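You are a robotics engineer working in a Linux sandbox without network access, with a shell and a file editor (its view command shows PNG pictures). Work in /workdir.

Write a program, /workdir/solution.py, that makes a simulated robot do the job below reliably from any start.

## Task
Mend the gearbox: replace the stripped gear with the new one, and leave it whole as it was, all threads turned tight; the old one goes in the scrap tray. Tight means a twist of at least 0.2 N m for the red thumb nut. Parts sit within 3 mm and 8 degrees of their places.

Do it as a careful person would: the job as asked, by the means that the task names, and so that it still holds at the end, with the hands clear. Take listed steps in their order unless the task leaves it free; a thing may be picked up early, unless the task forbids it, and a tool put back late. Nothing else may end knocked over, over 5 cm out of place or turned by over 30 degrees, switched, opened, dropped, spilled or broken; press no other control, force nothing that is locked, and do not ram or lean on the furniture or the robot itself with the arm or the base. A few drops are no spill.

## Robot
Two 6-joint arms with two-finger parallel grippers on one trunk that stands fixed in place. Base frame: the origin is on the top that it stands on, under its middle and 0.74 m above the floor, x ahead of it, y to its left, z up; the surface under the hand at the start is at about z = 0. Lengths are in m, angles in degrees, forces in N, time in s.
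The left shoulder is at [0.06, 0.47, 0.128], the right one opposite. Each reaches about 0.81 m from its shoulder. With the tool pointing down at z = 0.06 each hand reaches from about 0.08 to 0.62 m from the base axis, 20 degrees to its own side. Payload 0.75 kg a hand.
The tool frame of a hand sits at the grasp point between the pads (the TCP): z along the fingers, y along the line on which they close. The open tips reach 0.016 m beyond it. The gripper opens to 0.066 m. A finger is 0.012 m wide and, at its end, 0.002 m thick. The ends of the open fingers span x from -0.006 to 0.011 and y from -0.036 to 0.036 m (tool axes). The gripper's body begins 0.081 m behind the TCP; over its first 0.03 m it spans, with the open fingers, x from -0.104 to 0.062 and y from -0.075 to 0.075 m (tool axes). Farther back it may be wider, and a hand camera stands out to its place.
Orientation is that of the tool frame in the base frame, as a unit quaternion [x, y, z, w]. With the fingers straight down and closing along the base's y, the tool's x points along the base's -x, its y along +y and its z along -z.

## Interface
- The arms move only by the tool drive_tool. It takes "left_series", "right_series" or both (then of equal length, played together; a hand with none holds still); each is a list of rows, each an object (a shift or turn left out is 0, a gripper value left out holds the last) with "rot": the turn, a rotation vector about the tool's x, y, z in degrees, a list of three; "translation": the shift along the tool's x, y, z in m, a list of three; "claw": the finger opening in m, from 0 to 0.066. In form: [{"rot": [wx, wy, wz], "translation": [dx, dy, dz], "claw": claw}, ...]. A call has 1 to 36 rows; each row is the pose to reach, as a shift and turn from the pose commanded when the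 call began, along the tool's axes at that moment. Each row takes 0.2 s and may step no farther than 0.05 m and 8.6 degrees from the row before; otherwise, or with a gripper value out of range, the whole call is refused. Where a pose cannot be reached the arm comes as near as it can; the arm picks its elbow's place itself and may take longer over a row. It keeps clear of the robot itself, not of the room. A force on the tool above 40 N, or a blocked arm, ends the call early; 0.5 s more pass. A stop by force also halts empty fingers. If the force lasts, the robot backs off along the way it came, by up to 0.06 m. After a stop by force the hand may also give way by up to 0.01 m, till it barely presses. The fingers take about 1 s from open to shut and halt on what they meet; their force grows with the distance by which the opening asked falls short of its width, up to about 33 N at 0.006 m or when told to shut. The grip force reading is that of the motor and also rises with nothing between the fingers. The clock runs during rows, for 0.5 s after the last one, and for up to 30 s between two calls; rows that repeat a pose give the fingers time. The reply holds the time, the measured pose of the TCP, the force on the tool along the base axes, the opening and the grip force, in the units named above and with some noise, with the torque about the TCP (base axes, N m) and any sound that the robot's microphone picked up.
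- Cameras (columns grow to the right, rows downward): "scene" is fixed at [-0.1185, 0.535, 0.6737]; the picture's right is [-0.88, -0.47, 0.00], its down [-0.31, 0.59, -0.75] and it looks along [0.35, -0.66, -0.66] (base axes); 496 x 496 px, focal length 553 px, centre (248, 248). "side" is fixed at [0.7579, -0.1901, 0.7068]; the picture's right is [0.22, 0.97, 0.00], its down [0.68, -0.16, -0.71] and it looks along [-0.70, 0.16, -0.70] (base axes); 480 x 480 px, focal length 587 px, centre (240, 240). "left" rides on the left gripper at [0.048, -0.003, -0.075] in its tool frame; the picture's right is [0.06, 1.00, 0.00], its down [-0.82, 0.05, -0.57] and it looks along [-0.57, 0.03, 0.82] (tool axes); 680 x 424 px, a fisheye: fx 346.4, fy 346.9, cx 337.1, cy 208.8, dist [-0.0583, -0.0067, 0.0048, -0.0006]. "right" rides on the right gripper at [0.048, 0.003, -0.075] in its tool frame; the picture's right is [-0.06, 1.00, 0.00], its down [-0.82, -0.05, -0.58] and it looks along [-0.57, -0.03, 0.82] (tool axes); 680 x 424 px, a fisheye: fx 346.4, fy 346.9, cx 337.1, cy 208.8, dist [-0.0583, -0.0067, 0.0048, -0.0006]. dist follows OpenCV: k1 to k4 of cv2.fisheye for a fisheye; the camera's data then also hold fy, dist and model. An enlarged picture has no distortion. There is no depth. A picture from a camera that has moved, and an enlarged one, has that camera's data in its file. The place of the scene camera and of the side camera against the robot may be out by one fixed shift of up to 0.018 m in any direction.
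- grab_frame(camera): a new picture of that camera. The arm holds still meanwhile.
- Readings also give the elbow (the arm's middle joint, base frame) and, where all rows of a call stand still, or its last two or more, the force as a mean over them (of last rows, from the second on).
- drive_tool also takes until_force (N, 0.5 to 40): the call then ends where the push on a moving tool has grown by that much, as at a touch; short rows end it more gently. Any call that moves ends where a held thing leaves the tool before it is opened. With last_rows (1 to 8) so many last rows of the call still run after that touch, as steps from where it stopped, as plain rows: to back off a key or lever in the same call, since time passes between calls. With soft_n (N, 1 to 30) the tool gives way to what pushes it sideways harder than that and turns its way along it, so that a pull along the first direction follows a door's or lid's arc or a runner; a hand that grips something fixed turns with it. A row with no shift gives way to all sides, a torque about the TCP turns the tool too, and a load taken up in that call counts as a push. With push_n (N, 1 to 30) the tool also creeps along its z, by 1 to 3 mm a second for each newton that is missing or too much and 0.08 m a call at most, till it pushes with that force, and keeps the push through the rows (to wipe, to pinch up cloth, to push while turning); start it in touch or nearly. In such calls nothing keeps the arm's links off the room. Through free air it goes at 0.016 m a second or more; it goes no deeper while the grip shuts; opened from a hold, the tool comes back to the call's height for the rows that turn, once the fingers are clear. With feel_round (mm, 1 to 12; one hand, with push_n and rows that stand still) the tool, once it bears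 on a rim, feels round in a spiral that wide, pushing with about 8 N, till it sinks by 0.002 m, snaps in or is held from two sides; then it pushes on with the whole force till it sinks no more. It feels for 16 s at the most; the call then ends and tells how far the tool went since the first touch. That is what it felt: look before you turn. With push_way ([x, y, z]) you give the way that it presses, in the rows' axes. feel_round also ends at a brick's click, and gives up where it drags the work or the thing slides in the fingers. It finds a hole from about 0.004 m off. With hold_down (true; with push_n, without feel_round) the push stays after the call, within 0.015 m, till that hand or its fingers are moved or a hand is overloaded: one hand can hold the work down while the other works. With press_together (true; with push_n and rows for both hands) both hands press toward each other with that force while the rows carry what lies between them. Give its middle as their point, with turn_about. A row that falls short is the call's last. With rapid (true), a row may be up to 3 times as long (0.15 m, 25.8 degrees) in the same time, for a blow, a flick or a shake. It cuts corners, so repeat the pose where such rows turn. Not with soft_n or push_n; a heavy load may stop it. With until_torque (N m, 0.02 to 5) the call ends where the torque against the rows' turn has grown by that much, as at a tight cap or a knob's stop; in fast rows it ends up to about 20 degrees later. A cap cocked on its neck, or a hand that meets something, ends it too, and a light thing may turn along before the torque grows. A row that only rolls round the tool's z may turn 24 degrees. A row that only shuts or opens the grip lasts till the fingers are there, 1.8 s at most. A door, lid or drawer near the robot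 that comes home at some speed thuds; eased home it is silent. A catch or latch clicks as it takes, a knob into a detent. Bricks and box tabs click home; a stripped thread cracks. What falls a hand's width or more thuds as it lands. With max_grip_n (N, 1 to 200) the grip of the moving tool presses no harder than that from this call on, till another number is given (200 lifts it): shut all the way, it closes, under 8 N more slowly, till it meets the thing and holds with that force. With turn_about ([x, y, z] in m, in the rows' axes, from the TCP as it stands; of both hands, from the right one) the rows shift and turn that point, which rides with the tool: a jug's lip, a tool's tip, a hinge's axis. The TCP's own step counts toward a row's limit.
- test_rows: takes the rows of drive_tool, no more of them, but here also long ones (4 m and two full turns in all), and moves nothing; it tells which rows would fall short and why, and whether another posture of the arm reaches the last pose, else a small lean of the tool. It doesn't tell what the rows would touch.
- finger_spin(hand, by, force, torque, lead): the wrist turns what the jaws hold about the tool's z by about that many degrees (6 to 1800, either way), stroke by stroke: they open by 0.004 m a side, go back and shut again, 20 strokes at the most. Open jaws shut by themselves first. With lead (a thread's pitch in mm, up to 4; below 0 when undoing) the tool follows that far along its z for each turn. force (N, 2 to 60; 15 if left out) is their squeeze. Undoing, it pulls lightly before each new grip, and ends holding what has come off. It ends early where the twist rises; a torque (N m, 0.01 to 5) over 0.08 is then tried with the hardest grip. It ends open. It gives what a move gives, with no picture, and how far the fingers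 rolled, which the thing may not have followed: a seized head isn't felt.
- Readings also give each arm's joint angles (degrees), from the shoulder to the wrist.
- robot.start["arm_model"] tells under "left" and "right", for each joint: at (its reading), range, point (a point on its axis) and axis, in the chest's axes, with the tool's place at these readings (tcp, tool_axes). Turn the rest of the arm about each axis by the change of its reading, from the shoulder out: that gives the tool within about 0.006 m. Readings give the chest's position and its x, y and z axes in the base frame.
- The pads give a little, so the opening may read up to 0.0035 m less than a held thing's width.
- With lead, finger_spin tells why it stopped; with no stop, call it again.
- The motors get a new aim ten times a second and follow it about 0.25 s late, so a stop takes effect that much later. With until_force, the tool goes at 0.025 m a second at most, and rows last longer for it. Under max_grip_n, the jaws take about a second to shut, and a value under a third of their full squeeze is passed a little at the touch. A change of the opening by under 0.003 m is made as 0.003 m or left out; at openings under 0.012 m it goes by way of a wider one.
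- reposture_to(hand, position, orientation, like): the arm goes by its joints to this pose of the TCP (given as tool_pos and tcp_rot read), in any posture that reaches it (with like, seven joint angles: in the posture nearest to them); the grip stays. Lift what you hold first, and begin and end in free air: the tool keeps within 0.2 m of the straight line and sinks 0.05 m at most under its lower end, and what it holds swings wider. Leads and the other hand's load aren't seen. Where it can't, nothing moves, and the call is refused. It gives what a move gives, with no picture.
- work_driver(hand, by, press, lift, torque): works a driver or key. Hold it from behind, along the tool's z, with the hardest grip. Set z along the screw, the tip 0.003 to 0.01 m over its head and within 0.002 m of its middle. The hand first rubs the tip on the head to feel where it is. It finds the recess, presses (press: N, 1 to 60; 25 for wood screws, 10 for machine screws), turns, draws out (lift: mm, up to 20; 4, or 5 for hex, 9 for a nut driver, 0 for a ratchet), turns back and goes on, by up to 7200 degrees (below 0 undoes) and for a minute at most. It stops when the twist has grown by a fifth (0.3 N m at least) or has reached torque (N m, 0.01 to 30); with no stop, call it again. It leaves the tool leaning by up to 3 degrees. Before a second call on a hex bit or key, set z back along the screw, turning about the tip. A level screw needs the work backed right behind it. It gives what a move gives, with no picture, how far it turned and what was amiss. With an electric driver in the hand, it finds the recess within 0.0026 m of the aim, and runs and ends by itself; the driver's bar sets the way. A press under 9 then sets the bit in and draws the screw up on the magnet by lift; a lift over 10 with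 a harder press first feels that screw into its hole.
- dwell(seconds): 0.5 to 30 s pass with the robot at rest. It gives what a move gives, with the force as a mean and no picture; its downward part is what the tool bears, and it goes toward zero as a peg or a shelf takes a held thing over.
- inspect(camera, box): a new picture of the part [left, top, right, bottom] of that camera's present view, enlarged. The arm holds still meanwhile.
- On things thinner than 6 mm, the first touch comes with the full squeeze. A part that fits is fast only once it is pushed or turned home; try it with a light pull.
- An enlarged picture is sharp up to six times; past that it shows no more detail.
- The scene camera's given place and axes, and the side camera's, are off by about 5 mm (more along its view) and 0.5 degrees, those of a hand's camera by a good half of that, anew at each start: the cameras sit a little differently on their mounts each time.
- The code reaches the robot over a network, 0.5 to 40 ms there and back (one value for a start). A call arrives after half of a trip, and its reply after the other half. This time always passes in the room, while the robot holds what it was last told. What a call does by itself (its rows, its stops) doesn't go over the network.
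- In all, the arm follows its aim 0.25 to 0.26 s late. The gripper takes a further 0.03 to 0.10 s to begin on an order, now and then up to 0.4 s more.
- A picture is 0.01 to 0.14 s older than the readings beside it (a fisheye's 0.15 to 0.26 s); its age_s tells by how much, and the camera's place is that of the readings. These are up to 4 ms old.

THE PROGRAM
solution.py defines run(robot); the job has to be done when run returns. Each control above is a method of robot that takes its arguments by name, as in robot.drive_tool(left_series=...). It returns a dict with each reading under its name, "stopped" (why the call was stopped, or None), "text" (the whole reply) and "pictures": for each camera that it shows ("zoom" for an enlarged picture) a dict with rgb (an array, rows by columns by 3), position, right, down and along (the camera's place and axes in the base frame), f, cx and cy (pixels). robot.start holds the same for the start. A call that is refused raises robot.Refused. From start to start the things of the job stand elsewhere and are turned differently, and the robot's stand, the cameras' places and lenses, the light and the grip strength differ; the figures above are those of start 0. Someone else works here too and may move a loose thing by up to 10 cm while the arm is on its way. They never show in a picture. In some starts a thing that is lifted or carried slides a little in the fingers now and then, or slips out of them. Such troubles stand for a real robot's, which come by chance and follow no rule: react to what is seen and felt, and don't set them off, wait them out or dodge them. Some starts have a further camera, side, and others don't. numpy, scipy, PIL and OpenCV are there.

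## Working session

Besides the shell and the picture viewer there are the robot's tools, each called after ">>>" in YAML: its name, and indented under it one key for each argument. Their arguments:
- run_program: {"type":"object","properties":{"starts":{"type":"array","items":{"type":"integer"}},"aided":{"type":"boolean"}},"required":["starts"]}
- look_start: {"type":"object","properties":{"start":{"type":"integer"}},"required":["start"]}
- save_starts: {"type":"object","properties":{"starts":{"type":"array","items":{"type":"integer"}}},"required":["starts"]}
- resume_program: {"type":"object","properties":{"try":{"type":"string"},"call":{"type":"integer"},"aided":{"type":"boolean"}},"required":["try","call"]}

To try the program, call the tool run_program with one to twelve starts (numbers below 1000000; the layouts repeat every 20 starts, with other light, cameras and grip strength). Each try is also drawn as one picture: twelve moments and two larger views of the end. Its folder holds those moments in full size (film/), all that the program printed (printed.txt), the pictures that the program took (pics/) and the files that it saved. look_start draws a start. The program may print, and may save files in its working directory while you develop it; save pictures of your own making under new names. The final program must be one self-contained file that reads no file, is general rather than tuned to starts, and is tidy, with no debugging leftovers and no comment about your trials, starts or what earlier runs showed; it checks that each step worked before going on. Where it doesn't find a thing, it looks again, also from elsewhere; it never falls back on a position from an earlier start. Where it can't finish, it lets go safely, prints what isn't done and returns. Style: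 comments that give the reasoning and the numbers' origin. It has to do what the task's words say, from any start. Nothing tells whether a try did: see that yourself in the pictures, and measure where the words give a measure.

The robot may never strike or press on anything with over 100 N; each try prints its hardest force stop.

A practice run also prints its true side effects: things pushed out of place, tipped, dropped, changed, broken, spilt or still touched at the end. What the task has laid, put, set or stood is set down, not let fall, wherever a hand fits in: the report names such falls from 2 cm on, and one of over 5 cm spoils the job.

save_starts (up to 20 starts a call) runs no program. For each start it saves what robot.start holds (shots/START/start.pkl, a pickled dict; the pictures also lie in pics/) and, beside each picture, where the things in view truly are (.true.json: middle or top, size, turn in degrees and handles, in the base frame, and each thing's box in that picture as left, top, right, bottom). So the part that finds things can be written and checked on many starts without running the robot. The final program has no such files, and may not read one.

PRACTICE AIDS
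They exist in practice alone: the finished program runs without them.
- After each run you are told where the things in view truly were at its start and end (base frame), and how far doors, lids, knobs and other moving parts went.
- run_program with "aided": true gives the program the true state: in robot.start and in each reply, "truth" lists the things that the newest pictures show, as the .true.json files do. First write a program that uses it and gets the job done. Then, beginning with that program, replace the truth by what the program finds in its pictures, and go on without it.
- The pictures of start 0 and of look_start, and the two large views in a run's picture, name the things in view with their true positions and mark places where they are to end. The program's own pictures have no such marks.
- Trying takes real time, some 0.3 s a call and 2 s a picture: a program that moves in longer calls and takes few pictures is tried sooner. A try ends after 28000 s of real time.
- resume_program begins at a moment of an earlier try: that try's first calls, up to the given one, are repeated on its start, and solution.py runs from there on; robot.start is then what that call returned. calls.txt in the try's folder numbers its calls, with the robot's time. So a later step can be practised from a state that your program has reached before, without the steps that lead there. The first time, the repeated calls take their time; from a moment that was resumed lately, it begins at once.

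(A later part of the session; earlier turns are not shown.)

```bash
cd /workdir/dev; cat src/60_sight.py
```

```text
# ---------------------------------------------------------------- what the robot knows of the bench

def is_grey(rgb):
    return (np.ptp(rgb, axis=-1) < 0.33 * light(rgb)) & ~is_mat(rgb)


# The fixture's grey plate is about as bright as the mat, and counts half for both of these.
def is_pale(rgb, mat):
    return is_grey(rgb) * np.interp(light(rgb) / mat, (0.7, 1.3), (0, 1))


def is_black(rgb, mat):
    return is_grey(rgb) * np.interp(light(rgb) / mat, (0.7, 1.3), (1, 0))


def is_brown(rgb, mat):
    return (tint(rgb, "red") > 0.15) & (tint(rgb, "yellow") > 0.1)


def is_red(rgb, mat=None):
    return (tint(rgb, "red") > 0.4) & (tint(rgb, "yellow") < 0.15)


def is_blue(rgb, mat=None):
    return tint(rgb, "blue") > 0.25


class Part:
    """A loose thing. It is on its `seat` in the gearbox, in a `hand`, or lies at `pose` (None while it is lost)."""

    def __init__(self, name, kind, colour, seat=None):
        self.name, self.kind, self.colour, self.seat = name, kind, colour, seat
        self.seated, self.hand, self.in_hand, self.pose = seat is not None, None, None, None
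        self.near = None  # where it was last known to be
        self.upturned = False  # if so, its poses are those of its upturned model

    @property
    def model(self):
        return self.kind.upturned if self.upturned else self.kind

    def lose(self, near):
        self.near, self.seated, self.hand, self.pose, self.upturned = near, False, None, None, False


NEAR, FAR = (8, 4, 3), (24, 12, 6, 3, 3)  # search ranges in pixels, for a good and for a rough first guess


def scan(view, model, pose, reach, rise, turn, grain):
    """Poses near one, in steps of `grain` pixels, with those first whose outline the picture shows best.

    It searches `reach` sideways, `rise` along the line of sight and `turn` about the model's axis.
    """
    camera, eye = inverse(view.pose), carry(inverse(pose), view.pose[:3, 3])
    edges = model.edges(eye)
    shown = np.flatnonzero(view.shows(view.project(carry(pose, edges.points))))
    if len(shown) < 20:
        return []
    sparse = edges.only(np.random.default_rng(0).permutation(shown)[:120])
    radius, step = norm(sparse.points[:, :2]).max(), max(grain * norm(eye) / view.focal[0], 0.0007)
    tries = lattice(span(reach, step), span(reach, step), span(rise, step * norm(eye) / radius),
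                    span(min(turn, model.period / 2 - step / radius / 2), step / radius))
    poses = np.tile(np.eye(4), (len(tries), 1, 1))
    poses[:, :3, :3] = about(2, tries[:, 3])
    poses[:, :3, 3] = tries[:, :3] + tries[:, 2:3] * np.r_[eye[:2] / eye[2], 0]
    poses = pose @ poses
    scores = np.concatenate([outline_scores(view, sparse, camera @ poses[k:k + 2000], 0.6 * step) for k in range(0, len(poses), 2000)])
    return poses[np.argsort(-scores)]


def refine(view, model, guess, spread, reach, rise, turn, rough=False):
    """Fits a model to the picture near a guessed pose (base frame). Gives the pose and the fit.

    Teeth and lobes repeat, so a scan first finds the right one. The fit, with
    the prior `spread` about the guess (in the model's axes), starts from the
    scan's best few finds, or from the best of a coarse one if it may be `rough`.
    """
    grain, tries, reaches = (4.5, 1, (8, 4, 3)) if rough else (2.5, 3, (4, 3, 2))
    seen = inverse(view.pose) @ guess
    fits = [fit_edges(view, [model.edges], lambda x: [seen @ nudged(frame(), x)], np.zeros(6), np.diag(np.square(spread)),
                      reaches, gap(inverse(guess) @ start, frame())) for start in scan(view, model, guess, reach, rise, turn, grain)[:tries]]
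    fit = max(fits, key=lambda fit: fit.met, default=Fit(np.zeros(6), None))
    return guess @ nudged(frame(), fit.x), fit


def refine_tilted(view, model, rough):
    """Fits a model whose middle is near a rough pose, at any tilt that a fall may leave it in."""
    centre, sink = rough[:3, 3], flat(0, 0, -(model.foot + model.thickness) / 2)
    if model is BRIDGE:
        # It may lean on the tray or the case by an end or a side.
        turns = [rough[:3, :3] @ rotation(tilt) for tilt in DEG * lattice(span(24, 8), span(25, 25), [0])]
        reach, rise, turn = 0.01, 0.025, 5 * DEG
    else:
        # Every axis from which the eye still sees the wheel's face well.
        facing = swing_onto(UP, unit(view.pose[:3, 3] - centre))
        turns = [facing @ rotation(tilt) for tilt in DEG * lattice(span(60, 12), span(60, 12), [0]) if norm(tilt) < 64 * DEG]
        reach, rise, turn = 0.007, 0.012, np.pi
    spread, merit = np.r_[[0.01] * 3, [8 * DEG] * 2, 30 * DEG], lambda find: find[1].met * find[1].share
    finds = [refine(view, model, frame(tilt, centre) @ sink, spread, reach, rise, turn, True) for tilt in turns]
    return max((refine(view, model, pose, spread, 0.002, 0.004, turn) for pose, _ in sorted(finds, key=merit)[-6:]), key=merit)


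def shows_bore(view, model, pose):
    """Whether the picture has the crisp round edge of the bore that only a wheel's top shows."""
    edges = Edges([Edges(model.bore).moved(inverse(view.pose) @ pose)])
    found, _, valid, _ = seek_edges(view, edges, 3)
    return (valid & (norm(found - view.pixels(edges.points)) < 1.5)).mean() > 0.82


def labels(view, pose):
    """For the bridge's +y end and its other one: 1 where the picture shows the white label, -1 where it shows blue, else 0."""
    at = view.project([carry(pose, BRIDGE.label * (1, end, 1)) for end in (1, -1)])
    return view.shows(at).all(1) * np.sign(0.6 - is_blue(view.colours(at)).mean(1))


def label_ahead(view, pose):
    """The bridge's pose, turned end for end if the picture shows that its label is at the other end."""
    ahead, behind = labels(view, pose)
    return pose @ flat(0, 0, 0, np.pi * (behind > ahead))


class Ground:
    """The bench from above: where pictures showed bare mat, and how high all else may stand."""

    CELL = 0.0025

    def __init__(self):
        self.corner = np.array([-0.1, -0.6])
        self.shape = (320, 480)
        self.points = np.c_[self.corner + self.CELL * lattice(*map(np.arange, self.shape)), np.zeros(np.prod(self.shape))]
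        self.forget()

    def forget(self):
        self.ever_bare, self.now_bare = np.zeros((2, *self.shape), bool)
        self.heights = np.zeros(self.shape)

    def cells(self, points):
        return tuple(np.moveaxis(np.clip((points[..., :2] - self.corner) / self.CELL + 0.5, 0, np.add(self.shape, -1)).astype(int), -1, 0))

    def sample(self, view, height=0.0):
        """The picture's colours on a level plane, and which cells it shows no flatter than 25 degrees."""
        sight = self.points + height * UP - view.pose[:3, 3]
        at = view.pixels(sight @ view.pose[:3, :3])
        shown = view.shows(at) & (-sight[:, 2] > 0.42 * norm(sight))
        return view.colours(at).reshape(*self.shape, 3), shown.reshape(self.shape)

    def take_in(self, view):
        colours, shown = self.sample(view)
        bare = is_mat(colours) & shown
        self.ever_bare |= bare
        self.now_bare[shown] = bare[shown]

    def covered(self, bodies, margin):
        inside = [plan_distances(solids, carry(inverse(pose), self.points)).min(0) < margin for pose, solids in bodies]
        return np.any(inside, 0).reshape(self.shape)

    def looks_bare(self, view, pose, model):
        """Whether the picture shows only mat where the model is to stand, as far as it shows that place."""
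        colours, shown = self.sample(view)
        return (self.covered([(pose, model.plan)], 0.004) & shown & ~is_mat(colours)).sum() < 25  # cells; a nut covers 100

    def raise_unknown(self, known):
        """Gives a height to whatever is neither mat nor known.

        It may be a bin, or the leaflet, which leans away from the robot at 60
        degrees and is 0.27 m high. Behind the mat's far edge stands a wall.
        """
        unknown = ndimage.binary_opening(~(self.ever_bare | self.covered(known, 0.010)), np.ones((7, 7)))
        unknown |= ndimage.binary_closing(unknown, np.ones((12, 1)))  # a greenish stripe across it is no gap
        unknown[:self.cells(np.array([0.07, 0]))[0]] = False  # behind the shoulders there is only the robot
        height = np.zeros(self.shape[1])
        for k, row in enumerate(unknown):
            self.heights[k] = height = row * np.clip(height + 1.8 * self.CELL, 0.07, 0.28)
        self.heights[np.flatnonzero(self.ever_bare.sum(1) > 40).max():] = 0.28
        self.heights = ndimage.maximum_filter(self.heights, 5)

    def likeness(self, view, model, colour, height):
        """Scores places and turns, 0 to 1, by how the model's plan has the colour and its surroundings do not."""
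        colours, shown = self.sample(view, height)
        mat = shown & is_mat(colours)
        field = (shown * (colour(colours, np.median(light(colours[mat])) if mat.any() else 100) - 0.5)).astype(np.float32)
        radius = norm(skin(model.plan)[:, :2]).max()
        offsets = span(radius + 0.03, self.CELL)
        around = lattice(offsets, offsets, [0])
        best, turns = np.zeros(self.shape), np.zeros(self.shape)
        for yaw in [0] if isinstance(model, Wheel) else np.arange(0, np.pi, 0.006 / radius):
            distance = plan_distances(model.plan, carry(flat(0, 0, 0, -yaw), around)).min(0)
            inside, ring = distance < -0.002, np.abs(distance - 0.005 - 0.4 * model.thickness) < 0.004
            kernel = (inside / inside.sum() - ring / ring.sum()).reshape(len(offsets), -1)
            score = cv2.filter2D(field, -1, kernel, borderType=cv2.BORDER_CONSTANT)
            turns, best = np.where(score > best, yaw, turns), np.maximum(score, best)
        best = 0.9 * best + 0.1 * ndimage.gaussian_filter(best, 2)  # so that a flat top peaks in its middle
        peaks = np.flatnonzero((best > 0.3) & (best == ndimage.maximum_filter(best, 15)))
        return sorted(((best.flat[k], flat(*self.points[k, :2], 0, turns.flat[k])) for k in peaks), key=lambda find: -find[0])


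# What one picture shows of a lost part: how surely (0 to 1), its pose, its middle, and the line of sight to that.
Find = namedtuple("Find", "score pose middle sight")
HEIGHTS = 0, 0.01, 0.03, 0.05, 0.072  # where a fallen part may lie: from the mat and the plate up to the shafts' ends


class Sight:
    """Calibration and the places of things, as the hand cameras show them."""

    def __init__(self, robot):
        self.belief = Belief()
        self.ground = Ground()
        self.arms = [Arm(robot, side, self.belief) for side in ("left", "right")]
        self.belief.add("fixture", [0.03, 0.03, 0.1])
        self.found = False
        self.belief.add("case", [0.0008, 0.0008, 0.4 * DEG])
        seats = [flat(0, y, z) for y, z in zip(SHAFT_Y, SHOULDER_Z)]
        self.old = Part("stripped gear", GEAR, is_brown, seats[0])
        self.new = Part("new gear", GEAR, is_pale, seats[0])
        self.new.seated = False
        self.middle = Part("middle gear", GEAR, is_black, seats[1])
        self.output = Part("output gear", GEAR, is_pale, seats[2])
        self.bridge = Part("bridge", BRIDGE, is_blue, flat(0, 0, POST_TOP))
        self.nuts = [Part(name + " nut", NUT, is_red, flat(0, y, BRIDGE_TOP)) for name, y in zip(("first", "second"), STUD_Y)]
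        self.tray = Part("scrap tray", TRAY, is_red)
        self.parts = [self.old, self.new, self.middle, self.output, self.bridge, *self.nuts, self.tray]

    def fixture(self, x=None):
        a, b, yaw = self.belief.of("fixture", x)
        return flat(a, b, 0, yaw)

    def gearbox(self, x=None):
        a, b, yaw = self.belief.of("case", x)
        return self.fixture(x) @ flat(a, b, 0, yaw)

    def pose_of(self, part):
        if part.hand:
            return part.hand.tool @ part.in_hand
        return self.gearbox() @ part.seat if part.seated else part.pose

    def others(self, part):
        """The other parts whose places are known."""
        return [p for p in self.parts if p is not part and self.pose_of(p) is not None]

    def gearbox_solids(self, without=None):
        """The case and what is seated in it, in the gearbox's frame."""
        shifts = [(p.model.solids, p.seat[:3, 3]) for p in self.parts if p.seated and p is not without]
        return CASE_SOLIDS + [np.add(solid, (x, y, 0, 0, 0, z, z)) for solids, (x, y, z) in shifts for solid in solids]

    def bodies(self, without=None):
        """Everything of known shape that stands on the bench, as (pose, solids)."""
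        loose = [(p.pose, p.model.solids) for p in self.parts if not (p.seated or p.hand or p.pose is None or p is without)]
        own = [(np.eye(4), MAST)] + [(flat(*arm.chain.shoulder[:2]), FOOT) for arm in self.arms]
        return own + [(self.gearbox(), FIXTURE + self.gearbox_solids(without))] * self.found + loose

    def place_camera(self, view):
        view.pose = view.arm.tool_at(view.q) @ view.arm.lens()

    def sight_fingers(self, view):
        """Finds how the camera sits on the hand from the fingers' outline."""
        edges = finger_edges(view.width)
        bare, view.free = view.free, np.ones_like(view.free)
        fit = fit_edges(view, [lambda eye: edges], lambda x: [inverse(view.arm.lens(x))], self.belief.x, self.belief.cov, (20, 8, 4, 3))
        view.free = bare
        view.fits.append(fit)  # DEV
        return self.accept(view, fit, 0.75)

    def accept(self, view, fit, share):
        if fit.share < share or fit.met < 40:
            return False
        self.belief.x, self.belief.cov = fit.x, fit.cov
        self.place_camera(view)
        return True

    def fit_gearbox(self, view, mean, guess, reaches):
        """Fits the fixture and the case; this calibrates the arm as well."""
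        solids, arm = self.gearbox_solids(), view.arm

        def unhidden(outline):
            def model(eye):
                edges = outline(eye)
                return edges.only(~hidden_by(solids, eye, edges.points))
            return model

        def place(x):
            camera = inverse(arm.tool_at(view.q, x) @ arm.lens(x))
            return camera @ self.fixture(x), camera @ self.gearbox(x)

        fit = fit_edges(view, [unhidden(fixture_edges), unhidden(case_edges)], place, mean, self.belief.cov, reaches, guess)
        view.fits.append(fit)  # DEV
        return fit

    def sight_gearbox(self, view):
        """Says whether the gearbox was seen about where it is thought to be."""
        return any(self.accept(view, self.fit_gearbox(view, self.belief.x, None, reaches), 0.65) for reaches in (NEAR, FAR))

    def discover_gearbox(self, views):
        """Finds the shut gearbox anywhere in these pictures, by its blue bridge with a red nut on each end.

        The case looks alike from both ends and only its fixture does not, so
        both ways round are fitted and the best fit of all decides.
        """
        fits = []
        for view in views:
            for _, pose in self.ground.likeness(view, BRIDGE, lambda rgb, mat: is_blue(rgb) | is_red(rgb), BRIDGE_TOP)[:2]:
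                pose, fit = refine(view, BRIDGE, raised(pose, POST_TOP), np.r_[[0.01] * 3, 0.01, 0.01, 0.1], 0.006, 0, 3 * DEG)
                for flip in (0, np.pi) if fit.share > 0.3 else ():
                    guess = self.belief.x.copy()
                    self.belief.of("fixture", guess)[:] = *pose[:2, 3], wrapped(yaw_of(pose) + flip)
                    fits.append((view, self.fit_gearbox(view, self.belief.x if self.found else guess, guess, FAR)))
        say("   discover", [(round(f.share, 2), f.met) for _, f in fits])  # DEV
        seen = bool(fits) and self.accept(*max(fits, key=lambda find: find[1].met * find[1].share), 0.75)
        self.found |= seen
        return seen

    def sight_part(self, view, part, reach=0.006, rise=0.0):
        """Fits a part where it is thought to be. Gives its pose, or None if it is not seen there."""
        pose, fit = refine(view, part.model, self.pose_of(part), np.r_[0.005, 0.005, 0.002 + rise, [0.5 * DEG] * 2, 30 * DEG],
                           reach, rise, np.pi if isinstance(part.model, Wheel) else 4 * DEG)
        view.fits.append(fit)  # DEV
        say("   part", part.name, round(fit.share, 2), mm(gap(pose, self.pose_of(part))[:3]), "z", mm(pose[2, 3]))  # DEV
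        if fit.share < 0.55 or fit.met < 30:
            return None
        if part.seated and view.gearbox_seen and part is not self.bridge:
            # A picture gives a wheel's distance to 2.5 mm but its pin's place to 0.7 mm, so it slides along the line of sight to the pin.
            ray = carry(pose, part.model.thickness * UP) - view.pose[:3, 3]
            ray /= norm(ray)
            pose[:3, 3] += ray * (gap(self.pose_of(part), pose)[:2] @ ray[:2]) / (ray[:2] @ ray[:2] + (0.7 / 2.5) ** 2)
            say("      on pin", mm(gap(pose, self.pose_of(part))[:3]))  # DEV
        return label_ahead(view, pose) if part is self.bridge and not (part.seated or part.upturned) else pose

    def suspects(self, view, part, heights=(0,)):
        """Finds, best first, of the part's colour and size.

        It may lie on the mat, or higher up on the fixture or the tray, but not
        behind something known or where another part has the same colour.
        """
        kind, eye, finds = part.kind, view.pose[:3, 3], []
        ring = (norm(skin(kind.plan)[:, :2]).max() + 0.012) * radial(np.arange(24) * 15 * DEG)
        props = [(self.gearbox(), FIXTURE)] + [(self.tray.pose, TRAY.plan)] * (self.tray.pose is not None)
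        alike = [(self.pose_of(p), p.model.plan) for p in self.others(part) if p.colour is part.colour]

        def behind(bodies, point):
            return any(hidden_by(solids, carry(inverse(at), eye), carry(inverse(at), [point]))[0] for at, solids in bodies)

        for height in heights:
            for score, pose in self.ground.likeness(view, kind, part.colour, height + kind.thickness / 2):
                middle = carry(pose, (height + kind.thickness / 2) * UP)
                if height == 0:
                    borne = self.ground.ever_bare[self.ground.cells(middle + ring)].mean() > 0.4
                else:
                    borne = any(plan_distances(plan, carry(inverse(at), [middle])).min() < 0.025 for at, plan in props)
                if borne and not behind(self.bodies(part), middle) and not behind(alike, view.ground(view.project(middle), 0)):
                    finds.append(Find(score, raised(pose, height), middle, unit(middle - eye)))
        return sorted(finds, key=lambda find: -find.score)

    def same_suspect(self, view, part, lead):
        """The find in this picture that lies on an earlier one's line of sight, which settles its height. None if there is none."""
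        merit = lambda find: find.score - 20 * norm(np.cross(find.middle - lead.middle, lead.sight))
        return max((find for find in self.suspects(view, part, HEIGHTS) if merit(find) > 0), key=merit, default=None)

    def sight_fallen(self, view, part, lead):
        """Fits a part near a find, at any tilt and either way up. Gives a find with its pose as an upright part's, or None."""
        kind, rough = part.kind, frame(lead.pose[:3, :3], lead.middle)
        pose, fit = refine_tilted(view, kind, rough)
        if kind is BRIDGE:
            marks = labels(view, pose)
            if max(marks) == 0:
                return None  # the end that would tell is hidden
            pose = label_ahead(view, pose) if max(marks) > 0 else turned_over(kind, pose)
        elif not shows_bore(view, kind, pose):
            pose, fit = refine_tilted(view, kind.upturned, rough)
            pose = turned_over(kind, pose)
        view.fits.append(fit)  # DEV
        middle = carry(pose, kind.height / 2 * UP)
        say("   fallen", round(lead.score, 2), round(fit.share, 2), fit.met, mm(middle), "tilt", round(tilt_of(pose) / DEG))  # DEV
        taken = any(norm(carry(self.pose_of(p), kind.height / 2 * UP) - middle) < 0.008 for p in self.others(part))
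        sunk = middle[2] < kind.height / 2 - 0.005
        return None if fit.share < 0.55 or taken or sunk else Find(fit.share, pose, middle, unit(middle - view.pose[:3, 3]))

    def sight_offered(self, view, kind, pose):
        """Fits a part that the other hand holds out. With both wrists bent sideways, the hands may disagree by 15 mm."""
        found, fit = refine(view, kind, pose, np.r_[[0.005] * 3, [4 * DEG] * 2, 30 * DEG], 0.015, 0.015,
                            6 * DEG if kind is BRIDGE else np.pi)
        view.fits.append(fit)  # DEV
        say("   offered", round(fit.share, 2), fit.met, mm(gap(found, pose)[:3]), "tilt", round(np.arccos(min(1, found[:3, 2] @ pose[:3, 2])) / DEG, 1))  # DEV
        if fit.share < 0.55 or fit.met < 30:
            return None
        # A wheel's turn is kept as it was, since the fit may have gone on by a tooth.
        return found if kind is BRIDGE else frame(swing_onto(pose[:3, 2], found[:3, 2]) @ pose[:3, :3], found[:3, 3])

    def sight_load(self, view, part):
        """Fits the held part in the fingers, where it may have slid or tipped about the closing line. Says whether it was seen."""
        tool, pivot = view.arm.tool, frame(at=carry(part.in_hand, part.model.grip_height * UP))
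        finds = []
        for tip, reach in [(0, 0.003), (0, 0.008)] + [(tip * way, 0.005) for tip in (7, 14, 21, 28) for way in (1, -1)]:
            guess = tool @ pivot @ frame(about(1, tip * DEG)) @ inverse(pivot) @ part.in_hand
            finds.append(refine(view, part.model, guess, np.r_[[0.002] * 3, [3 * DEG] * 2, 30 * DEG], reach, reach,
                                2 * DEG if part.model is BRIDGE else np.pi))
            if finds[-1][1].share > 0.85:
                break
        pose, fit = max(finds, key=lambda find: find[1].share * (find[1].met >= 25))
        view.fits.append(fit)  # DEV
        seen = fit.share > 0.6 and fit.met >= 25
        say("   load", part.name, round(fit.share, 2), mm(gap(inverse(tool) @ pose, part.in_hand)[:3]), "tilt", round(np.arccos(min(1, (inverse(tool) @ pose)[:3, 2] @ part.in_hand[:3, 2])) / DEG, 1), "w", mm(view.width), len(finds))  # DEV
        if seen:
            part.in_hand = inverse(tool) @ pose
        return seen
```

```bash
cd /workdir/dev; cat src/70_plan.py
```

```text
# ---------------------------------------------------------------- planning

HEADROOM = STUD_TOP + 0.018  # the hand and its load cross the bench no lower than this
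# Margins, from ample to the least that will do: the room round the fingers (the hand's
# body gets three times that), and the leeway by which a joint may pass its planned limit.
MARGINS = (0.004, 0.0), (0.0015, 0.0), (0.0015, 1.0 * DEG), (0.001, 1.7 * DEG)
SPARE_OPENING = 0.012
STAND_OFF, SIDEWAYS = 0.07, 160 * DEG  # for a hand-over: how far apart the hands begin, and how far a forearm may roll
TURNS = np.array([flat(0, 0, 0, yaw) for yaw in np.radians(np.arange(-180, 180, 7.5))])
# The bridge's holes let it rock by 4 degrees on the studs, which spares the arm some reach.
CANTS = np.radians([0, -1.5, 1.5, -3, 3])


def grip_pose(model, yaw=0.0, lean=0.0, slide=0.0):
    """The tool's pose in a part's frame. `slide` moves the grip along the bridge.

    The fingers' lowest corner stays at the model's tip height, and the pads'
    middle line meets the part's axis. A nut sits on the tool's own axis
    instead, so that rolling the wrist turns it.
    """
    turn = hand_turn(yaw, lean)
    beyond = (model.grip_height - model.tip_height - TIP_HALF_WIDTH * abs(np.sin(lean))) / np.cos(lean)
    return frame(turn, (0, slide, model.grip_height) + turn @ ((0, 0, beyond) - TIP * (model is not NUT, 1, 1)))


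def grips(model):
    """Ways to hold a part, the most upright first.

    Close to the robot the waist's limit calls for a lean. One that tips the
    camera down is better than one that tips it up.
    """
    if model is BRIDGE:
        ways = lattice((-90, 90), span(50, 5), span(0.06, 0.02))
    else:
        ways = lattice([0], span(50, 2.5), [0])
    costs = np.abs(ways) @ (0, 0.1, 40) + 0.7 * (ways[:, 1] < 0)
    return (grip_pose(model, *ways[k] * (DEG, DEG, 1)) for k in np.argsort(costs, kind="stable"))


def backed(tool, distance):
    """The tool drawn back upward in the plane of its pads, so that they slide along what is between them."""
    closing = tool[:3, 1]
    return frame(tool[:3, :3], tool[:3, 3] + distance * unit(UP - closing[2] * closing))


def hand_points(*openings):
    """Points on the hand in the tool's frame, with the fingers at each opening, and how many slacks of room each needs."""
    fingers = np.vstack([on_finger(FINGER_SKIN, side, opening) for side in (-1, 1) for opening in openings])
    return np.vstack([fingers, BODY_POINTS]), np.r_[np.ones(len(fingers)), np.full(len(BODY_POINTS), 3)]


class Planner(Sight):
    """Chooses arms, grips, places and ways that are within reach and touch nothing."""

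    def __init__(self, robot):
        super().__init__(robot)
        self.bad_spots = []  # places on the mat that turned out to be taken
        self.bad_poses = []  # poses that a hand failed to get to in the present step

    def load(self, arm):
        return next((part for part in self.parts if part.hand is arm), None)

    def is_clear(self, points, room, bodies):
        """Whether points keep their room from everything. Solids count from the bench up, so the way straight up is clear too."""
        floor = self.ground.heights[self.ground.cells(points)] + np.maximum(room - 0.005, -0.001)  # the fingers may brush the mat
        if (points[:, 2] < floor).any():
            return False
        for pose, solids in bodies:
            tops = np.array(solids)[:, 6:] + pose[2, 3]
            low = points[:, 2] < tops.max() + room
            near = plan_distances(solids, carry(inverse(pose), points[low])) < room[low]
            if (near & (points[low, 2] < tops + np.maximum(room[low] - 0.003, 0.0003))).any():
                return False
        return True

    def has_failed(self, tools):
        """Which poses are much like one that a hand failed to get to."""
        alike = [(norm(tools[..., :2, 3] - bad[:2, 3]) < 0.015) & (norm(tools[..., :3, 0] - bad[:3, 0]) < 20 * DEG) for bad in self.bad_poses]
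        return np.any(alike, 0)

    def best_site(self, arm, part, grip, sites, costs, slack, leeway):
        """The cheapest of the part's possible poses that this arm, holding it so, can come down on. Gives (cost, site)."""
        tools = sites @ grip
        q = arm.joints_for(tools)
        usable = np.flatnonzero(arm.chain.allows(q, leeway) & ~self.has_failed(tools))
        above = tools[usable]
        above[:, 2, 3] += np.maximum(HEADROOM - sites[usable, 2, 3], 0)
        usable = usable[arm.chain.allows(arm.joints_for(above), leeway)]
        # Little roll keeps moves short, and a well bent arm holds its line best.
        costs = (costs + 0.15 * np.abs(q[:, 5]) + 1.5 * np.maximum(90 * DEG - q[:, 2], 0))[usable]
        points, shares = hand_points(part.model.across, part.model.across + SPARE_OPENING)
        bodies = self.bodies(part) if len(usable) else []
        for k in np.argsort(costs)[:100]:
            if self.is_clear(carry(tools[usable[k]], points), slack * shares, bodies):
                return costs[k], sites[usable[k]]
        return None

    def sites_at(self, part, pose):
        """A part's poses at one place, with their costs: the bridge may rock, and a wheel may lie any way round.

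        A tilted part has fallen against something. The pads may square such a
        bridge up, and on such a wheel they best close along a level line.
        """
        if part.model is BRIDGE:
            cants = CANTS * (1 if tilt_of(pose) < DEG else 5)
            return np.array([pose @ frame(rotation([0, cant, 0])) for cant in cants]), 40 * np.abs(cants)
        slopes = np.abs((pose @ TURNS)[:, 2, 1])
        return pose @ TURNS[slopes < 0.5], 6 * slopes[slopes < 0.5]

    def seat_sites(self, part):
        return self.sites_at(part, self.gearbox() @ part.seat)

    def tray_sites(self, part):
        """The tray's floor, its middle first; the wheel stays 6 mm from the walls."""
        spots = lattice(span(0.026, 0.013), span(0.016, 0.016), [TRAY.floor])
        sites = np.concatenate([flat(*carry(self.tray.pose, spot)[:2], TRAY.floor) @ TURNS for spot in spots])
        return sites, np.repeat(100 * norm(spots[:, :2]), len(TURNS))

    def parking_sites(self, part):
        """Bare mat near the part's seat, with room for the fingers all round."""
        bare = ndimage.binary_closing(self.ground.ever_bare, np.ones((3, 3))) & ~self.ground.covered(self.bodies(part), 0.008)
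        rooms = [ndimage.distance_transform_edt(mask) * Ground.CELL for mask in (bare, bare & self.ground.now_bare)]
        spots = lattice(np.arange(0.06, 0.5, 0.02), span(0.42, 0.02), [0])
        turns = TURNS[::2] if part.model is BRIDGE else TURNS[::4]
        sites = np.repeat(turns[None], len(spots), 0)
        sites[..., :3, 3] = spots[:, None]
        sites = sites.reshape(-1, 4, 4)
        _, _, dx, dy, radius, _, _ = part.model.plan[0]
        spine = self.ground.cells(sites[:, None, :3, 3] + sites[:, None, :3, 1] * span(dy, 0.022)[:, None])
        room, fresh = (r[spine].min(1) - radius - dx for r in rooms)
        away = lambda point: norm(sites[:, :2, 3] - point[:2])
        costs = 10 * away((self.gearbox() @ part.seat)[:3, 3]) + 100 * np.maximum(0.03 - room, 0) + 2 * (fresh < 0.008)
        costs += sum(5 * (away(spot) < 0.06) for spot in self.bad_spots)
        costs += sum(30 * np.maximum(0.24 - away(arm.chain.shoulder), 0) for arm in self.arms)  # a folded arm has few grips
        open_air = ndimage.distance_transform_edt(self.ground.heights == 0) * Ground.CELL
        costs += 10 * np.maximum(0.15 - open_air[self.ground.cells(sites[:, :3, 3])], 0)  # the hand's body reaches that far out
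        if part.model is BRIDGE:
            costs += 0.3 * np.abs(np.arctan2(sites[:, 1, 0], sites[:, 0, 0]))
        return sites[room > 0.012], costs[room > 0.012]

    def choose_grip(self, part, goals):
        """An arm and its pose on the part, such that it can also put the part on one of the goals."""
        starts = self.sites_at(part, levelled(self.pose_of(part)))
        # A part that has fallen against something may have to be taken higher up.
        for lift, margin in [(0, margin) for margin in MARGINS[:-1]] + [(0.004, MARGINS[2])]:
            for grip in (raised(grip, lift) for grip in grips(part.model)):
                plans = []
                for arm in self.arms:
                    take = self.best_site(arm, part, grip, *starts, *margin)
                    put = take and self.best_site(arm, part, grip, *goals, *margin)
                    if put:
                        plans.append((take[0] + put[0], arm, take[1] @ grip))
                if plans:
                    return min(plans, key=lambda plan: plan[0])[1:]
        return None

    def choose_site(self, part, goals):
        """Where the part goes, as it now lies in the fingers. That differs a little from the plan, hence one more margin."""
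        for margin in MARGINS:
            found = self.best_site(part.hand, part, inverse(part.in_hand), *goals, *margin)
            if found:
                return found[1]
        return None

    def choose_meeting(self, part, taker):
        """Where the holding hand offers an upturned part, its axis level, and the other hand's grip on it as an upright one."""
        giver, kind = part.hand, part.kind
        held = inverse(turned_over(kind, part.in_hand))  # the giver's tool in the upright part's frame
        if kind is BRIDGE:
            slides = held[1, 3] + np.array([-0.035, 0.035])  # a finger's width and as much again to spare
            ways = lattice((-np.pi / 2, np.pi / 2), [0], slides[np.abs(slides) < 0.065])
        else:
            ways = lattice(np.arctan2(held[1, 1], held[0, 1]) + (0, np.pi), [0], [0])  # across the giver's closing line
        places = lattice(np.arange(0.22, 0.37, 0.035), span(0.08, 0.04), [0.24], np.radians(np.arange(0, 360, 15)))
        poses = np.array([frame(about(0, giver.sign * np.pi / 2) @ about(2, roll), at) for *at, roll in places])
        points, shares = hand_points(0.066)
        plans = []
        for grip in (grip_pose(kind, *way) for way in ways):
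            tools = poses @ held, poses @ grip, poses @ grip @ frame(at=-STAND_OFF * UP)
            q = [arm.joints_for(tool) for arm, tool in zip((giver, taker, taker), tools)]
            usable = np.all([arm.chain.allows(angles, -3 * DEG, SIDEWAYS) for arm, angles in zip((giver, taker, taker), q)], 0)
            usable &= ~self.has_failed(tools[0]) & ~self.has_failed(tools[2])
            # Little roll keeps the moves short, and a well bent wrist is far from where its two rolls fall into line.
            costs = sum(np.abs(angles) @ (0, 0, 0, 0.5, -1, 0.3) for angles in q[:2])
            plans += [(costs[k], grip, [tool[k] for tool in tools]) for k in np.flatnonzero(usable)]
        for _, grip, tools in sorted(plans, key=lambda plan: plan[0])[:60]:
            clear = all(self.is_clear(carry(tool, points), 0.008 * shares, self.bodies()) for tool in tools)
            if clear and self.way_to(giver, tools[0], None):
                return tools[0], grip
        return None

    def choose_strokes(self, nut):
        """An arm and its poses through the longest stroke, up to half a turn counterclockwise, in which it can follow the nut."""
        # The fingers' ends stay 6.5 mm over the bridge, for open fingers that sank beside it would push the case.
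        pose = flat(*self.pose_of(nut)[:2, 3], BRIDGE_TOP + 0.0065 - NUT.tip_height)
        points, shares = hand_points(NUT.across, NUT.across + SPARE_OPENING)
        bodies, best = self.bodies(nut), None
        for lean, arm in ((lean, arm) for lean in np.radians(span(40, 2.5)) for arm in self.arms):
            tools = pose @ TURNS @ grip_pose(NUT, 0, lean)
            q = arm.joints_for(tools)
            good = arm.chain.allows(q)
            for k in np.flatnonzero(good):
                good[k] = self.is_clear(carry(tools[k], points), 0.003 * shares, bodies)
            for first in np.flatnonzero(good):
                run = (first + np.arange(25)) % len(TURNS)
                whole = good[run] & np.r_[True, np.abs(np.diff(q[run, 5])) < np.pi]  # the roll cannot pass its own end
                run = run[np.cumprod(whole) > 0]
                cost = 24 / len(run) + 4 * abs(lean) + (lean != 0) + 0.5 * (lean < 0) \
                    + 0.15 * abs(q[run, 5].mean()) + 1.5 * max(90 * DEG - q[first, 2], 0)
                if len(run) > 4 and (best is None or cost < best[0]):
                    best = cost, arm, tools[run]
        if best is None:
            raise Trouble(f"no arm can turn the {nut.name}")
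        return best[1:]

    def vantage(self, arm, point, distance, yaw, lean=5 * DEG):
        """A pose near that yaw and lean whose camera has the point in the free upper part of its picture."""
        sight = arm.lens()[:3, :3] @ (0, -np.sin(20 * DEG), np.cos(20 * DEG))
        ways = lattice(np.radians(np.arange(-180, 180, 15)), np.radians(np.arange(-30, 41, 5)))
        points, shares = hand_points(0.066)
        for way in sorted(ways, key=lambda way: abs(wrapped(way[0] - yaw)) + 2 * abs(way[1] - lean)):
            turn = hand_turn(*way)
            tool = frame(turn, point - turn @ (distance * sight + arm.lens()[:3, 3]))
            if arm.chain.allows(arm.joints_for(tool)) and self.is_clear(carry(tool, points), 0.008 * shares, self.bodies()):
                return tool
        return None

    def way_to(self, arm, goal, opening, headroom=HEADROOM):
        """Joint angles for going straight up, across and straight down, or None.

        Where something is in the way, the hand goes over or before it.
        """
        points, shares = hand_points(arm.width, opening or arm.width)
        load = self.load(arm)
        if load:
            points = np.vstack([points, carry(load.in_hand, skin(load.model.solids))])
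            shares = np.pad(shares, (0, len(points) - len(shares)), constant_values=2)
        lowest = lambda tool: carry(tool, points)[:, 2].min()

        def upright(tool):
            rise = max(headroom - lowest(tool), 0)
            return [raised(tool, height) for height in np.linspace(0, rise, 2 + int(rise / 0.02))]

        up, down = upright(arm.tool), upright(goal)[::-1]
        ends = arm.joints_for([up[-1], down[0]])
        share = np.linspace(0, 1, 2 + int(np.abs((ends[1] - ends[0]) / np.radians([4, 4, 5, 7, 7, 7])).max()))
        line = np.interp(share, (0, 1), (lowest(up[-1]), lowest(down[0])))
        level = [raised(tool, height - lowest(tool)) for tool, height in zip(map(arm.tool_at, np.linspace(*ends, len(share))), line)]
        nearest, bodies = min(up[-1][0, 3], down[0][0, 3]), self.bodies()
        for slack, hump, pull, steep in lattice((0.004, 0.001), (0, 0.05, 0.1, 0.15, 0.2), (0, 1), (4, 100)):
            corners = [nudged(tool, weight * np.r_[pull * min(nearest - tool[0, 3], 0), 0, hump, 0, 0, 0])
                       for tool, weight in zip(level, np.minimum(steep * np.minimum(share, 1 - share), 1))]
            across = [nudged(a, gap(b, a) * t) for a, b in zip(corners, corners[1:])
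                      for t in np.linspace(0, 1, 1 + int(norm(gap(b, a)[:3]) / 0.045), endpoint=False)] + corners[-1:]
            if all(arm.chain.allows(arm.joints_for(tool), 1.5 * DEG, SIDEWAYS) and self.is_clear(carry(tool, points), slack * shares, bodies)
                   for tool in across[1:-1]):
                return [arm.joints_for(stretch) for stretch in (up, across, down)]
        return None
```

```bash
cd /workdir/dev; head -300 src/80_job.py
```

```text
# ---------------------------------------------------------------- the job

# A nut runs 6.2 turns, at 1 mm each, between the thread's start and the bridge.
THREAD_TURNS, THREAD_START = 6.2, BRIDGE_TOP + 0.006
# The twist to reach, over the joints' friction: well above the 0.2 N m asked, and below the 0.55 at which the pads slip.
TIGHT = 0.34
TRIES = 8  # for each step


class Mender(Planner):
    """The steps of the job. Each checks its result and raises Trouble where it failed."""

    def __init__(self, robot):
        super().__init__(robot)
        self.robot, self.resting = robot, set()
        self.steps = self.plan_steps()

    # ------------------------------------------------------------ moving and looking

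    def travel(self, arm, goal, opening=None):
        """Takes a hand to a pose, after the other has made room."""
        for other in self.arms:
            if other is not arm:
                self.rest(other)
        self.resting.discard(arm)
        self.cross(arm, goal, opening)

    def cross(self, arm, goal, opening):
        # Until the bench is mapped, the hands stay as high as they began.
        way = self.way_to(arm, goal, opening, HEADROOM if self.found else 0.22)
        if way is None:
            self.bad_poses.append(goal)
            raise Trouble(f"there is no free way for the {arm.side} hand")
        up, across, down = way
        if norm(up[-1] - up[0]) > DEG:
            arm.follow(up[1:], touching=True, rest=0)
            self.check(arm)
        if not arm.aim_known:
            arm.restate_aim()
        arm.follow(np.vstack([across[1:], down[1:]]), claw=None if opening is None or abs(opening - arm.width) < 0.002 else opening)
        if not arm.stopped and norm(gap(goal, arm.tool)[:3]) > 0.015:
            arm.aim_known, arm.stopped = False, "fell short of its place"
        self.check(arm)

    def rest(self, arm):
        """Parks a hand straight ahead of its shoulder, out of the other's reach."""
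        if arm not in self.resting:
            self.cross(arm, frame(hand_turn(0), arm.chain.shoulder + (0.2, -0.03 * arm.sign, 0.13)), None)
            self.resting.add(arm)

    def check(self, arm):
        """Raises Trouble if the hand has lost its load or its last move was cut short."""
        load = self.load(arm)
        if load and arm.width < load.model.across - 0.006:
            load.lose(arm.tool[:2, 3])
            raise Trouble(f"the {load.name} slipped out of the fingers")
        if arm.stopped:
            self.bad_poses.append(arm.goal)
            raise Trouble(f"the {arm.side} hand {arm.stopped}")

    def look(self, arm):
        """Takes a picture and updates the load's pose in the fingers, the calibration and the map from it."""
        view, load = arm.picture(), self.load(arm)
        self.check(arm)
        if load:
            upright = load.in_hand[:3, 2]
            view.load_seen = self.sight_load(view, load)
            if upright @ load.in_hand[:3, 2] < np.cos(4 * DEG):
                raise Trouble(f"the {load.name} has tipped in the fingers")  # the hand needs another pose for it
            for solid in load.model.solids:
                view.hide(carry(self.pose_of(load), skin([solid])), 3 if view.load_seen else 20)
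        view.gearbox_seen = self.sight_gearbox(view)
        self.ground.take_in(view)
        return view

    def overlook(self, arm, side=0.21):
        """Poses high up whose pictures together cover this arm's half of the bench, each a strip above the fingers."""
        for lean in (-14, 5, 24):
            turn = hand_turn(0, lean * DEG)
            yield frame(turn, (0.2, side * arm.sign, 0.49) + arm.chain.hand * turn[:, 2])

    # ------------------------------------------------------------ finding things

    def survey(self):
        """Finds the gearbox, calibrates both arms on it, maps the bench and finds the tray and the new gear."""
        views = []
        for side in (0.21, 0.15, 0.3):
            for arm in self.arms:
                for pose in self.overlook(arm, side):
                    self.cross(arm, pose, 0.066)
                    views.append(arm.picture())
                    self.sight_fingers(views[-1])
            for view in views:
                self.place_camera(view)
            if self.discover_gearbox(views):
                break
        else:
            raise Trouble("the gearbox was not found")
        for view in views:
            self.place_camera(view)
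            self.sight_gearbox(view) or self.discover_gearbox([view])
        self.map_bench(views)
        for arm in self.arms:
            sightings = 0
            for distance, yaw in ((0.25, 0), (0.19, 60), (0.19, -60), (0.22, 30), (0.22, -30)):
                pose = self.vantage(arm, carry(self.gearbox(), (0, 0.03 * arm.sign, 0.03)), distance, yaw * DEG)
                if pose is not None and sightings < 3:
                    self.travel(arm, pose)
                    views.append(arm.picture())
                    self.sight_fingers(views[-1])
                    sightings += self.sight_gearbox(views[-1]) or self.discover_gearbox(views[-1:])
            if not sightings:
                raise Trouble(f"the {arm.side} camera does not make out the gearbox")
        self.map_bench(views)

    def map_bench(self, views):
        self.ground.forget()
        for view in views:
            self.place_camera(view)
            self.ground.take_in(view)
        for part in (self.tray, self.new):
            finds = [find for view in views for find in self.suspects(view, part) if find.score > 0.45]
            part.pose = max(finds, key=lambda find: find.score).pose if finds else None
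        self.ground.raise_unknown([(pose, TRAY.plan if solids is TRAY.solids else solids) for pose, solids in self.bodies()])

    def nearest_first(self, point):
        return sorted(self.arms, key=lambda arm: norm(arm.chain.shoulder - point))

    def look_at(self, point, distance, yaw, lean=5 * DEG):
        """A picture of a point, by the nearer hand that can take it; None if neither can."""
        for arm in self.nearest_first(point):
            pose = self.vantage(arm, point, distance, yaw, lean)
            if pose is not None:
                self.travel(arm, pose, None if self.load(arm) else 0.066)
                return self.look(arm)
        return None

    def wide_views(self, point):
        """Pictures of a place from three sides, then of the whole bench."""
        yield from filter(None, (self.look_at(point, 0.3, yaw * DEG) for yaw in (0, 90, -90)))
        for arm in self.nearest_first(point):
            for pose in self.overlook(arm):
                self.travel(arm, pose, None if self.load(arm) else 0.066)
                yield self.look(arm)

    def leads(self, part, point):
        """Where a lost part may lie: the likely places as each picture shows them, and at last the doubtful ones."""
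        doubtful = []
        for view in self.wide_views(point):
            finds = self.suspects(view, part, HEIGHTS[:1] if part is self.tray else HEIGHTS)
            yield from (find for find in finds if find.score > 0.6)
            doubtful += finds
        yield from sorted(doubtful, key=lambda find: 2 * norm(find.middle - point) - find.score)[:40]

    def search(self, part):
        """Looks for a part that is not where it was thought to be."""
        point = np.r_[self.gearbox()[:2, 3] if part.near is None else part.near, 0]
        if part.seat is not None and norm((self.gearbox() @ part.seat)[:2, 3] - point[:2]) < 0.08 and self.find_on_seat(part):
            return
        tried = []
        for lead in self.leads(part, point):
            if part is self.tray:
                part.pose = lead.pose
                return
            if all(norm(np.cross(lead.middle - old.middle, old.sight)) > 0.02 for old in tried):
                if self.examine(part, lead):
                    return
                tried.append(lead)
        raise Trouble(f"the {part.name} was not found")

    def examine(self, part, lead):
        """Looks closely, from three sides, at a place where a lost part may be. Says whether it is, and notes how it lies."""
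        kind, finds = part.kind, []
        distance, yaws = (0.22, (0, 180, 30)) if kind is BRIDGE else (0.15, (0, 120, -120))  # the bridge fits only across the picture
        for yaw in yaw_of(lead.pose) + np.radians(yaws):
            view = self.look_at(lead.middle, distance, yaw, -25 * DEG)
            match = view and (lead._replace(middle=finds[-1].middle) if finds else self.same_suspect(view, part, lead))
            if match:
                lead = match
                finds += filter(None, [self.sight_fallen(view, part, lead)])
        agree = lambda a, b: norm(a.middle - b.middle) < 0.01 and a.pose[:3, 2] @ b.pose[:3, 2] > np.cos(15 * DEG)
        support = lambda group: sum(find.score for find in group)
        group = max(([b for b in finds if agree(a, b)] for a in finds), key=support, default=[])
        if support(group) < 0.8:
            return False
        # A picture tells a place three times as well across its line of sight as along it.
        weights = [np.eye(3) - 0.9 * np.outer(find.sight, find.sight) for find in group]
        middle = np.linalg.solve(sum(weights), sum(weight @ find.middle for weight, find in zip(weights, group)))
        pose = frame(max(group, key=lambda find: find.score).pose[:3, :3], middle) @ flat(0, 0, -kind.height / 2)
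        part.upturned = tilt_of(pose) > 100 * DEG
        part.pose = levelled(turned_over(kind, pose) if part.upturned else pose)
        if tilt_of(part.pose) < DEG and part.pose[2, 3] < 0.003:
            part.pose[2, 3] = 0  # it lies flat on the mat
        return True

    def find_on_seat(self, part):
        """A part that slips out over its shaft or stud slides back down it."""
        view = self.look_at((self.gearbox() @ part.seat)[:3, 3], 0.14, 0)
        if view:
            part.seated = True
            part.seated = self.sight_part(view, part, 0.002, 0.008) is not None
        return part.seated

    def mislay(self, part):
        part.lose(self.pose_of(part)[:2, 3])
        raise Trouble(f"the {part.name} is not where it was")

    # ------------------------------------------------------------ taking and putting

    def clear_height(self, part):
        """How far over its grip the hand is clear of a part and of the pin that it sits on."""
        return max(part.model.height + 0.02, (part.kind.pin_top + 0.01 - part.seat[2, 3]) * part.seated)

    def take(self, part, goals):
        """Picks a part up, with a grip that suits where it is to go."""
        plan = self.choose_grip(part, goals(part)) or self.choose_grip(part, self.parking_sites(part))
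        if plan is None:
            self.bad_poses.clear()
            raise Trouble(f"no hand can take the {part.name}")
        (arm, tool), model, planned = plan, part.model, self.pose_of(part)
        opening = model.across + SPARE_OPENING
        self.travel(arm, backed(tool, self.clear_height(part)), opening)
        pose = self.sight_part(self.look(arm), part, *((0.002, 0.008) if part.seated else (0.010, 0)))
        if pose is None:
            self.mislay(part)
        if not part.seated:
            part.pose = pose
        twist = wrapped(yaw_of(pose) - yaw_of(planned)) if model is BRIDGE else 0
        if abs(twist) > 10 * DEG:
            raise Trouble("the bridge lies the other way round")
        tool = flat(*pose[:3, 3], twist) @ flat(*-planned[:3, 3]) @ tool
        above = backed(tool, model.height - model.tip_height + 0.004)
        arm.line(above, 0.01)
        arm.settle(above, 0.0012)
        if not arm.stopped:
            arm.line(tool, 0.005, touching=True)
        if norm(gap(tool, arm.tool)[:3]) < 0.005:
            arm.settle(tool, 0.001, 4)
        if arm.stopped or norm(gap(tool, arm.tool)[:3]) > 0.003:
            self.bad_poses.append(tool)
            raise Trouble(f"the fingers do not get down round the {part.name}")
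        arm.grip(0)
        if abs(arm.width - model.across) > 0.003:
            arm.grip(opening)
            self.bad_poses.append(tool)
            raise Trouble(f"the fingers missed the {part.name}")
        was_seated = part.seated
        self.hold(arm, part, pose)
        if was_seated:
            self.draw_off(part)

    def hold(self, arm, part, pose):
        """Notes that the fingers have shut on a part at that pose. The pads square it up between them."""
        closing, axis = arm.tool[:3, 1], pose[:3, 2]
        pose = nudged(pose, np.r_[0, 0, 0, np.cross(closing, axis) * (closing @ axis)])
        part.hand, part.seated, part.in_hand = arm, False, inverse(arm.tool) @ pose

    def hand_over(self, part):
        """Rights a held part that is upside down: the other hand takes it by its far face."""
        giver, kind = part.hand, part.kind
        taker = next(arm for arm in self.arms if arm is not giver)
        plan = self.choose_meeting(part, taker)
        if plan is None:
            self.set_down(part, self.parking_sites)
            raise Trouble(f"the {part.name} cannot be handed over with this grip")
        (offer, grip), opening = plan, kind.across + SPARE_OPENING
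        self.travel(giver, offer)
        self.sight_load(giver.picture(), part)
        pose = turned_over(kind, self.pose_of(part))
        self.resting.discard(taker)
        self.cross(taker, pose @ grip @ frame(at=-STAND_OFF * UP), opening)
        for distance in (0.025, 0):
            view = taker.picture()
            pose = self.sight_offered(view, kind, pose)
            if pose is None:
                break
            goal = pose @ grip @ frame(at=-distance * UP)
            taker.line(goal, 0.006)
            taker.settle(goal, 0.0012)
            if taker.stopped or norm(gap(goal, taker.tool)[:3]) > 0.003:
                break
        else:
            taker.grip(0)
        if abs(taker.width - kind.across) > 0.003:
            taker.grip(opening)
            taker.line(taker.tool @ frame(at=-STAND_OFF * UP), 0.01, touching=True)
            self.bad_poses.append(offer)
            raise Trouble(f"the {taker.side} hand did not get hold of the {part.name}")
        giver.grip(part.model.across + SPARE_OPENING)
        part.upturned = False
        self.hold(taker, part, label_ahead(view, pose) if kind is BRIDGE else pose)
        giver.line(giver.tool @ frame(at=-STAND_OFF * UP), 0.01, touching=True)

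    def draw_off(self, part):
        """Lifts a part off its shaft or studs, after a light pull has shown that it is free."""
        arm, start = part.hand, part.hand.tool
        arm.line(raised(start, 0.006 + 2 * arm.give()), 0.002, touching=True)
        self.check(arm)
```

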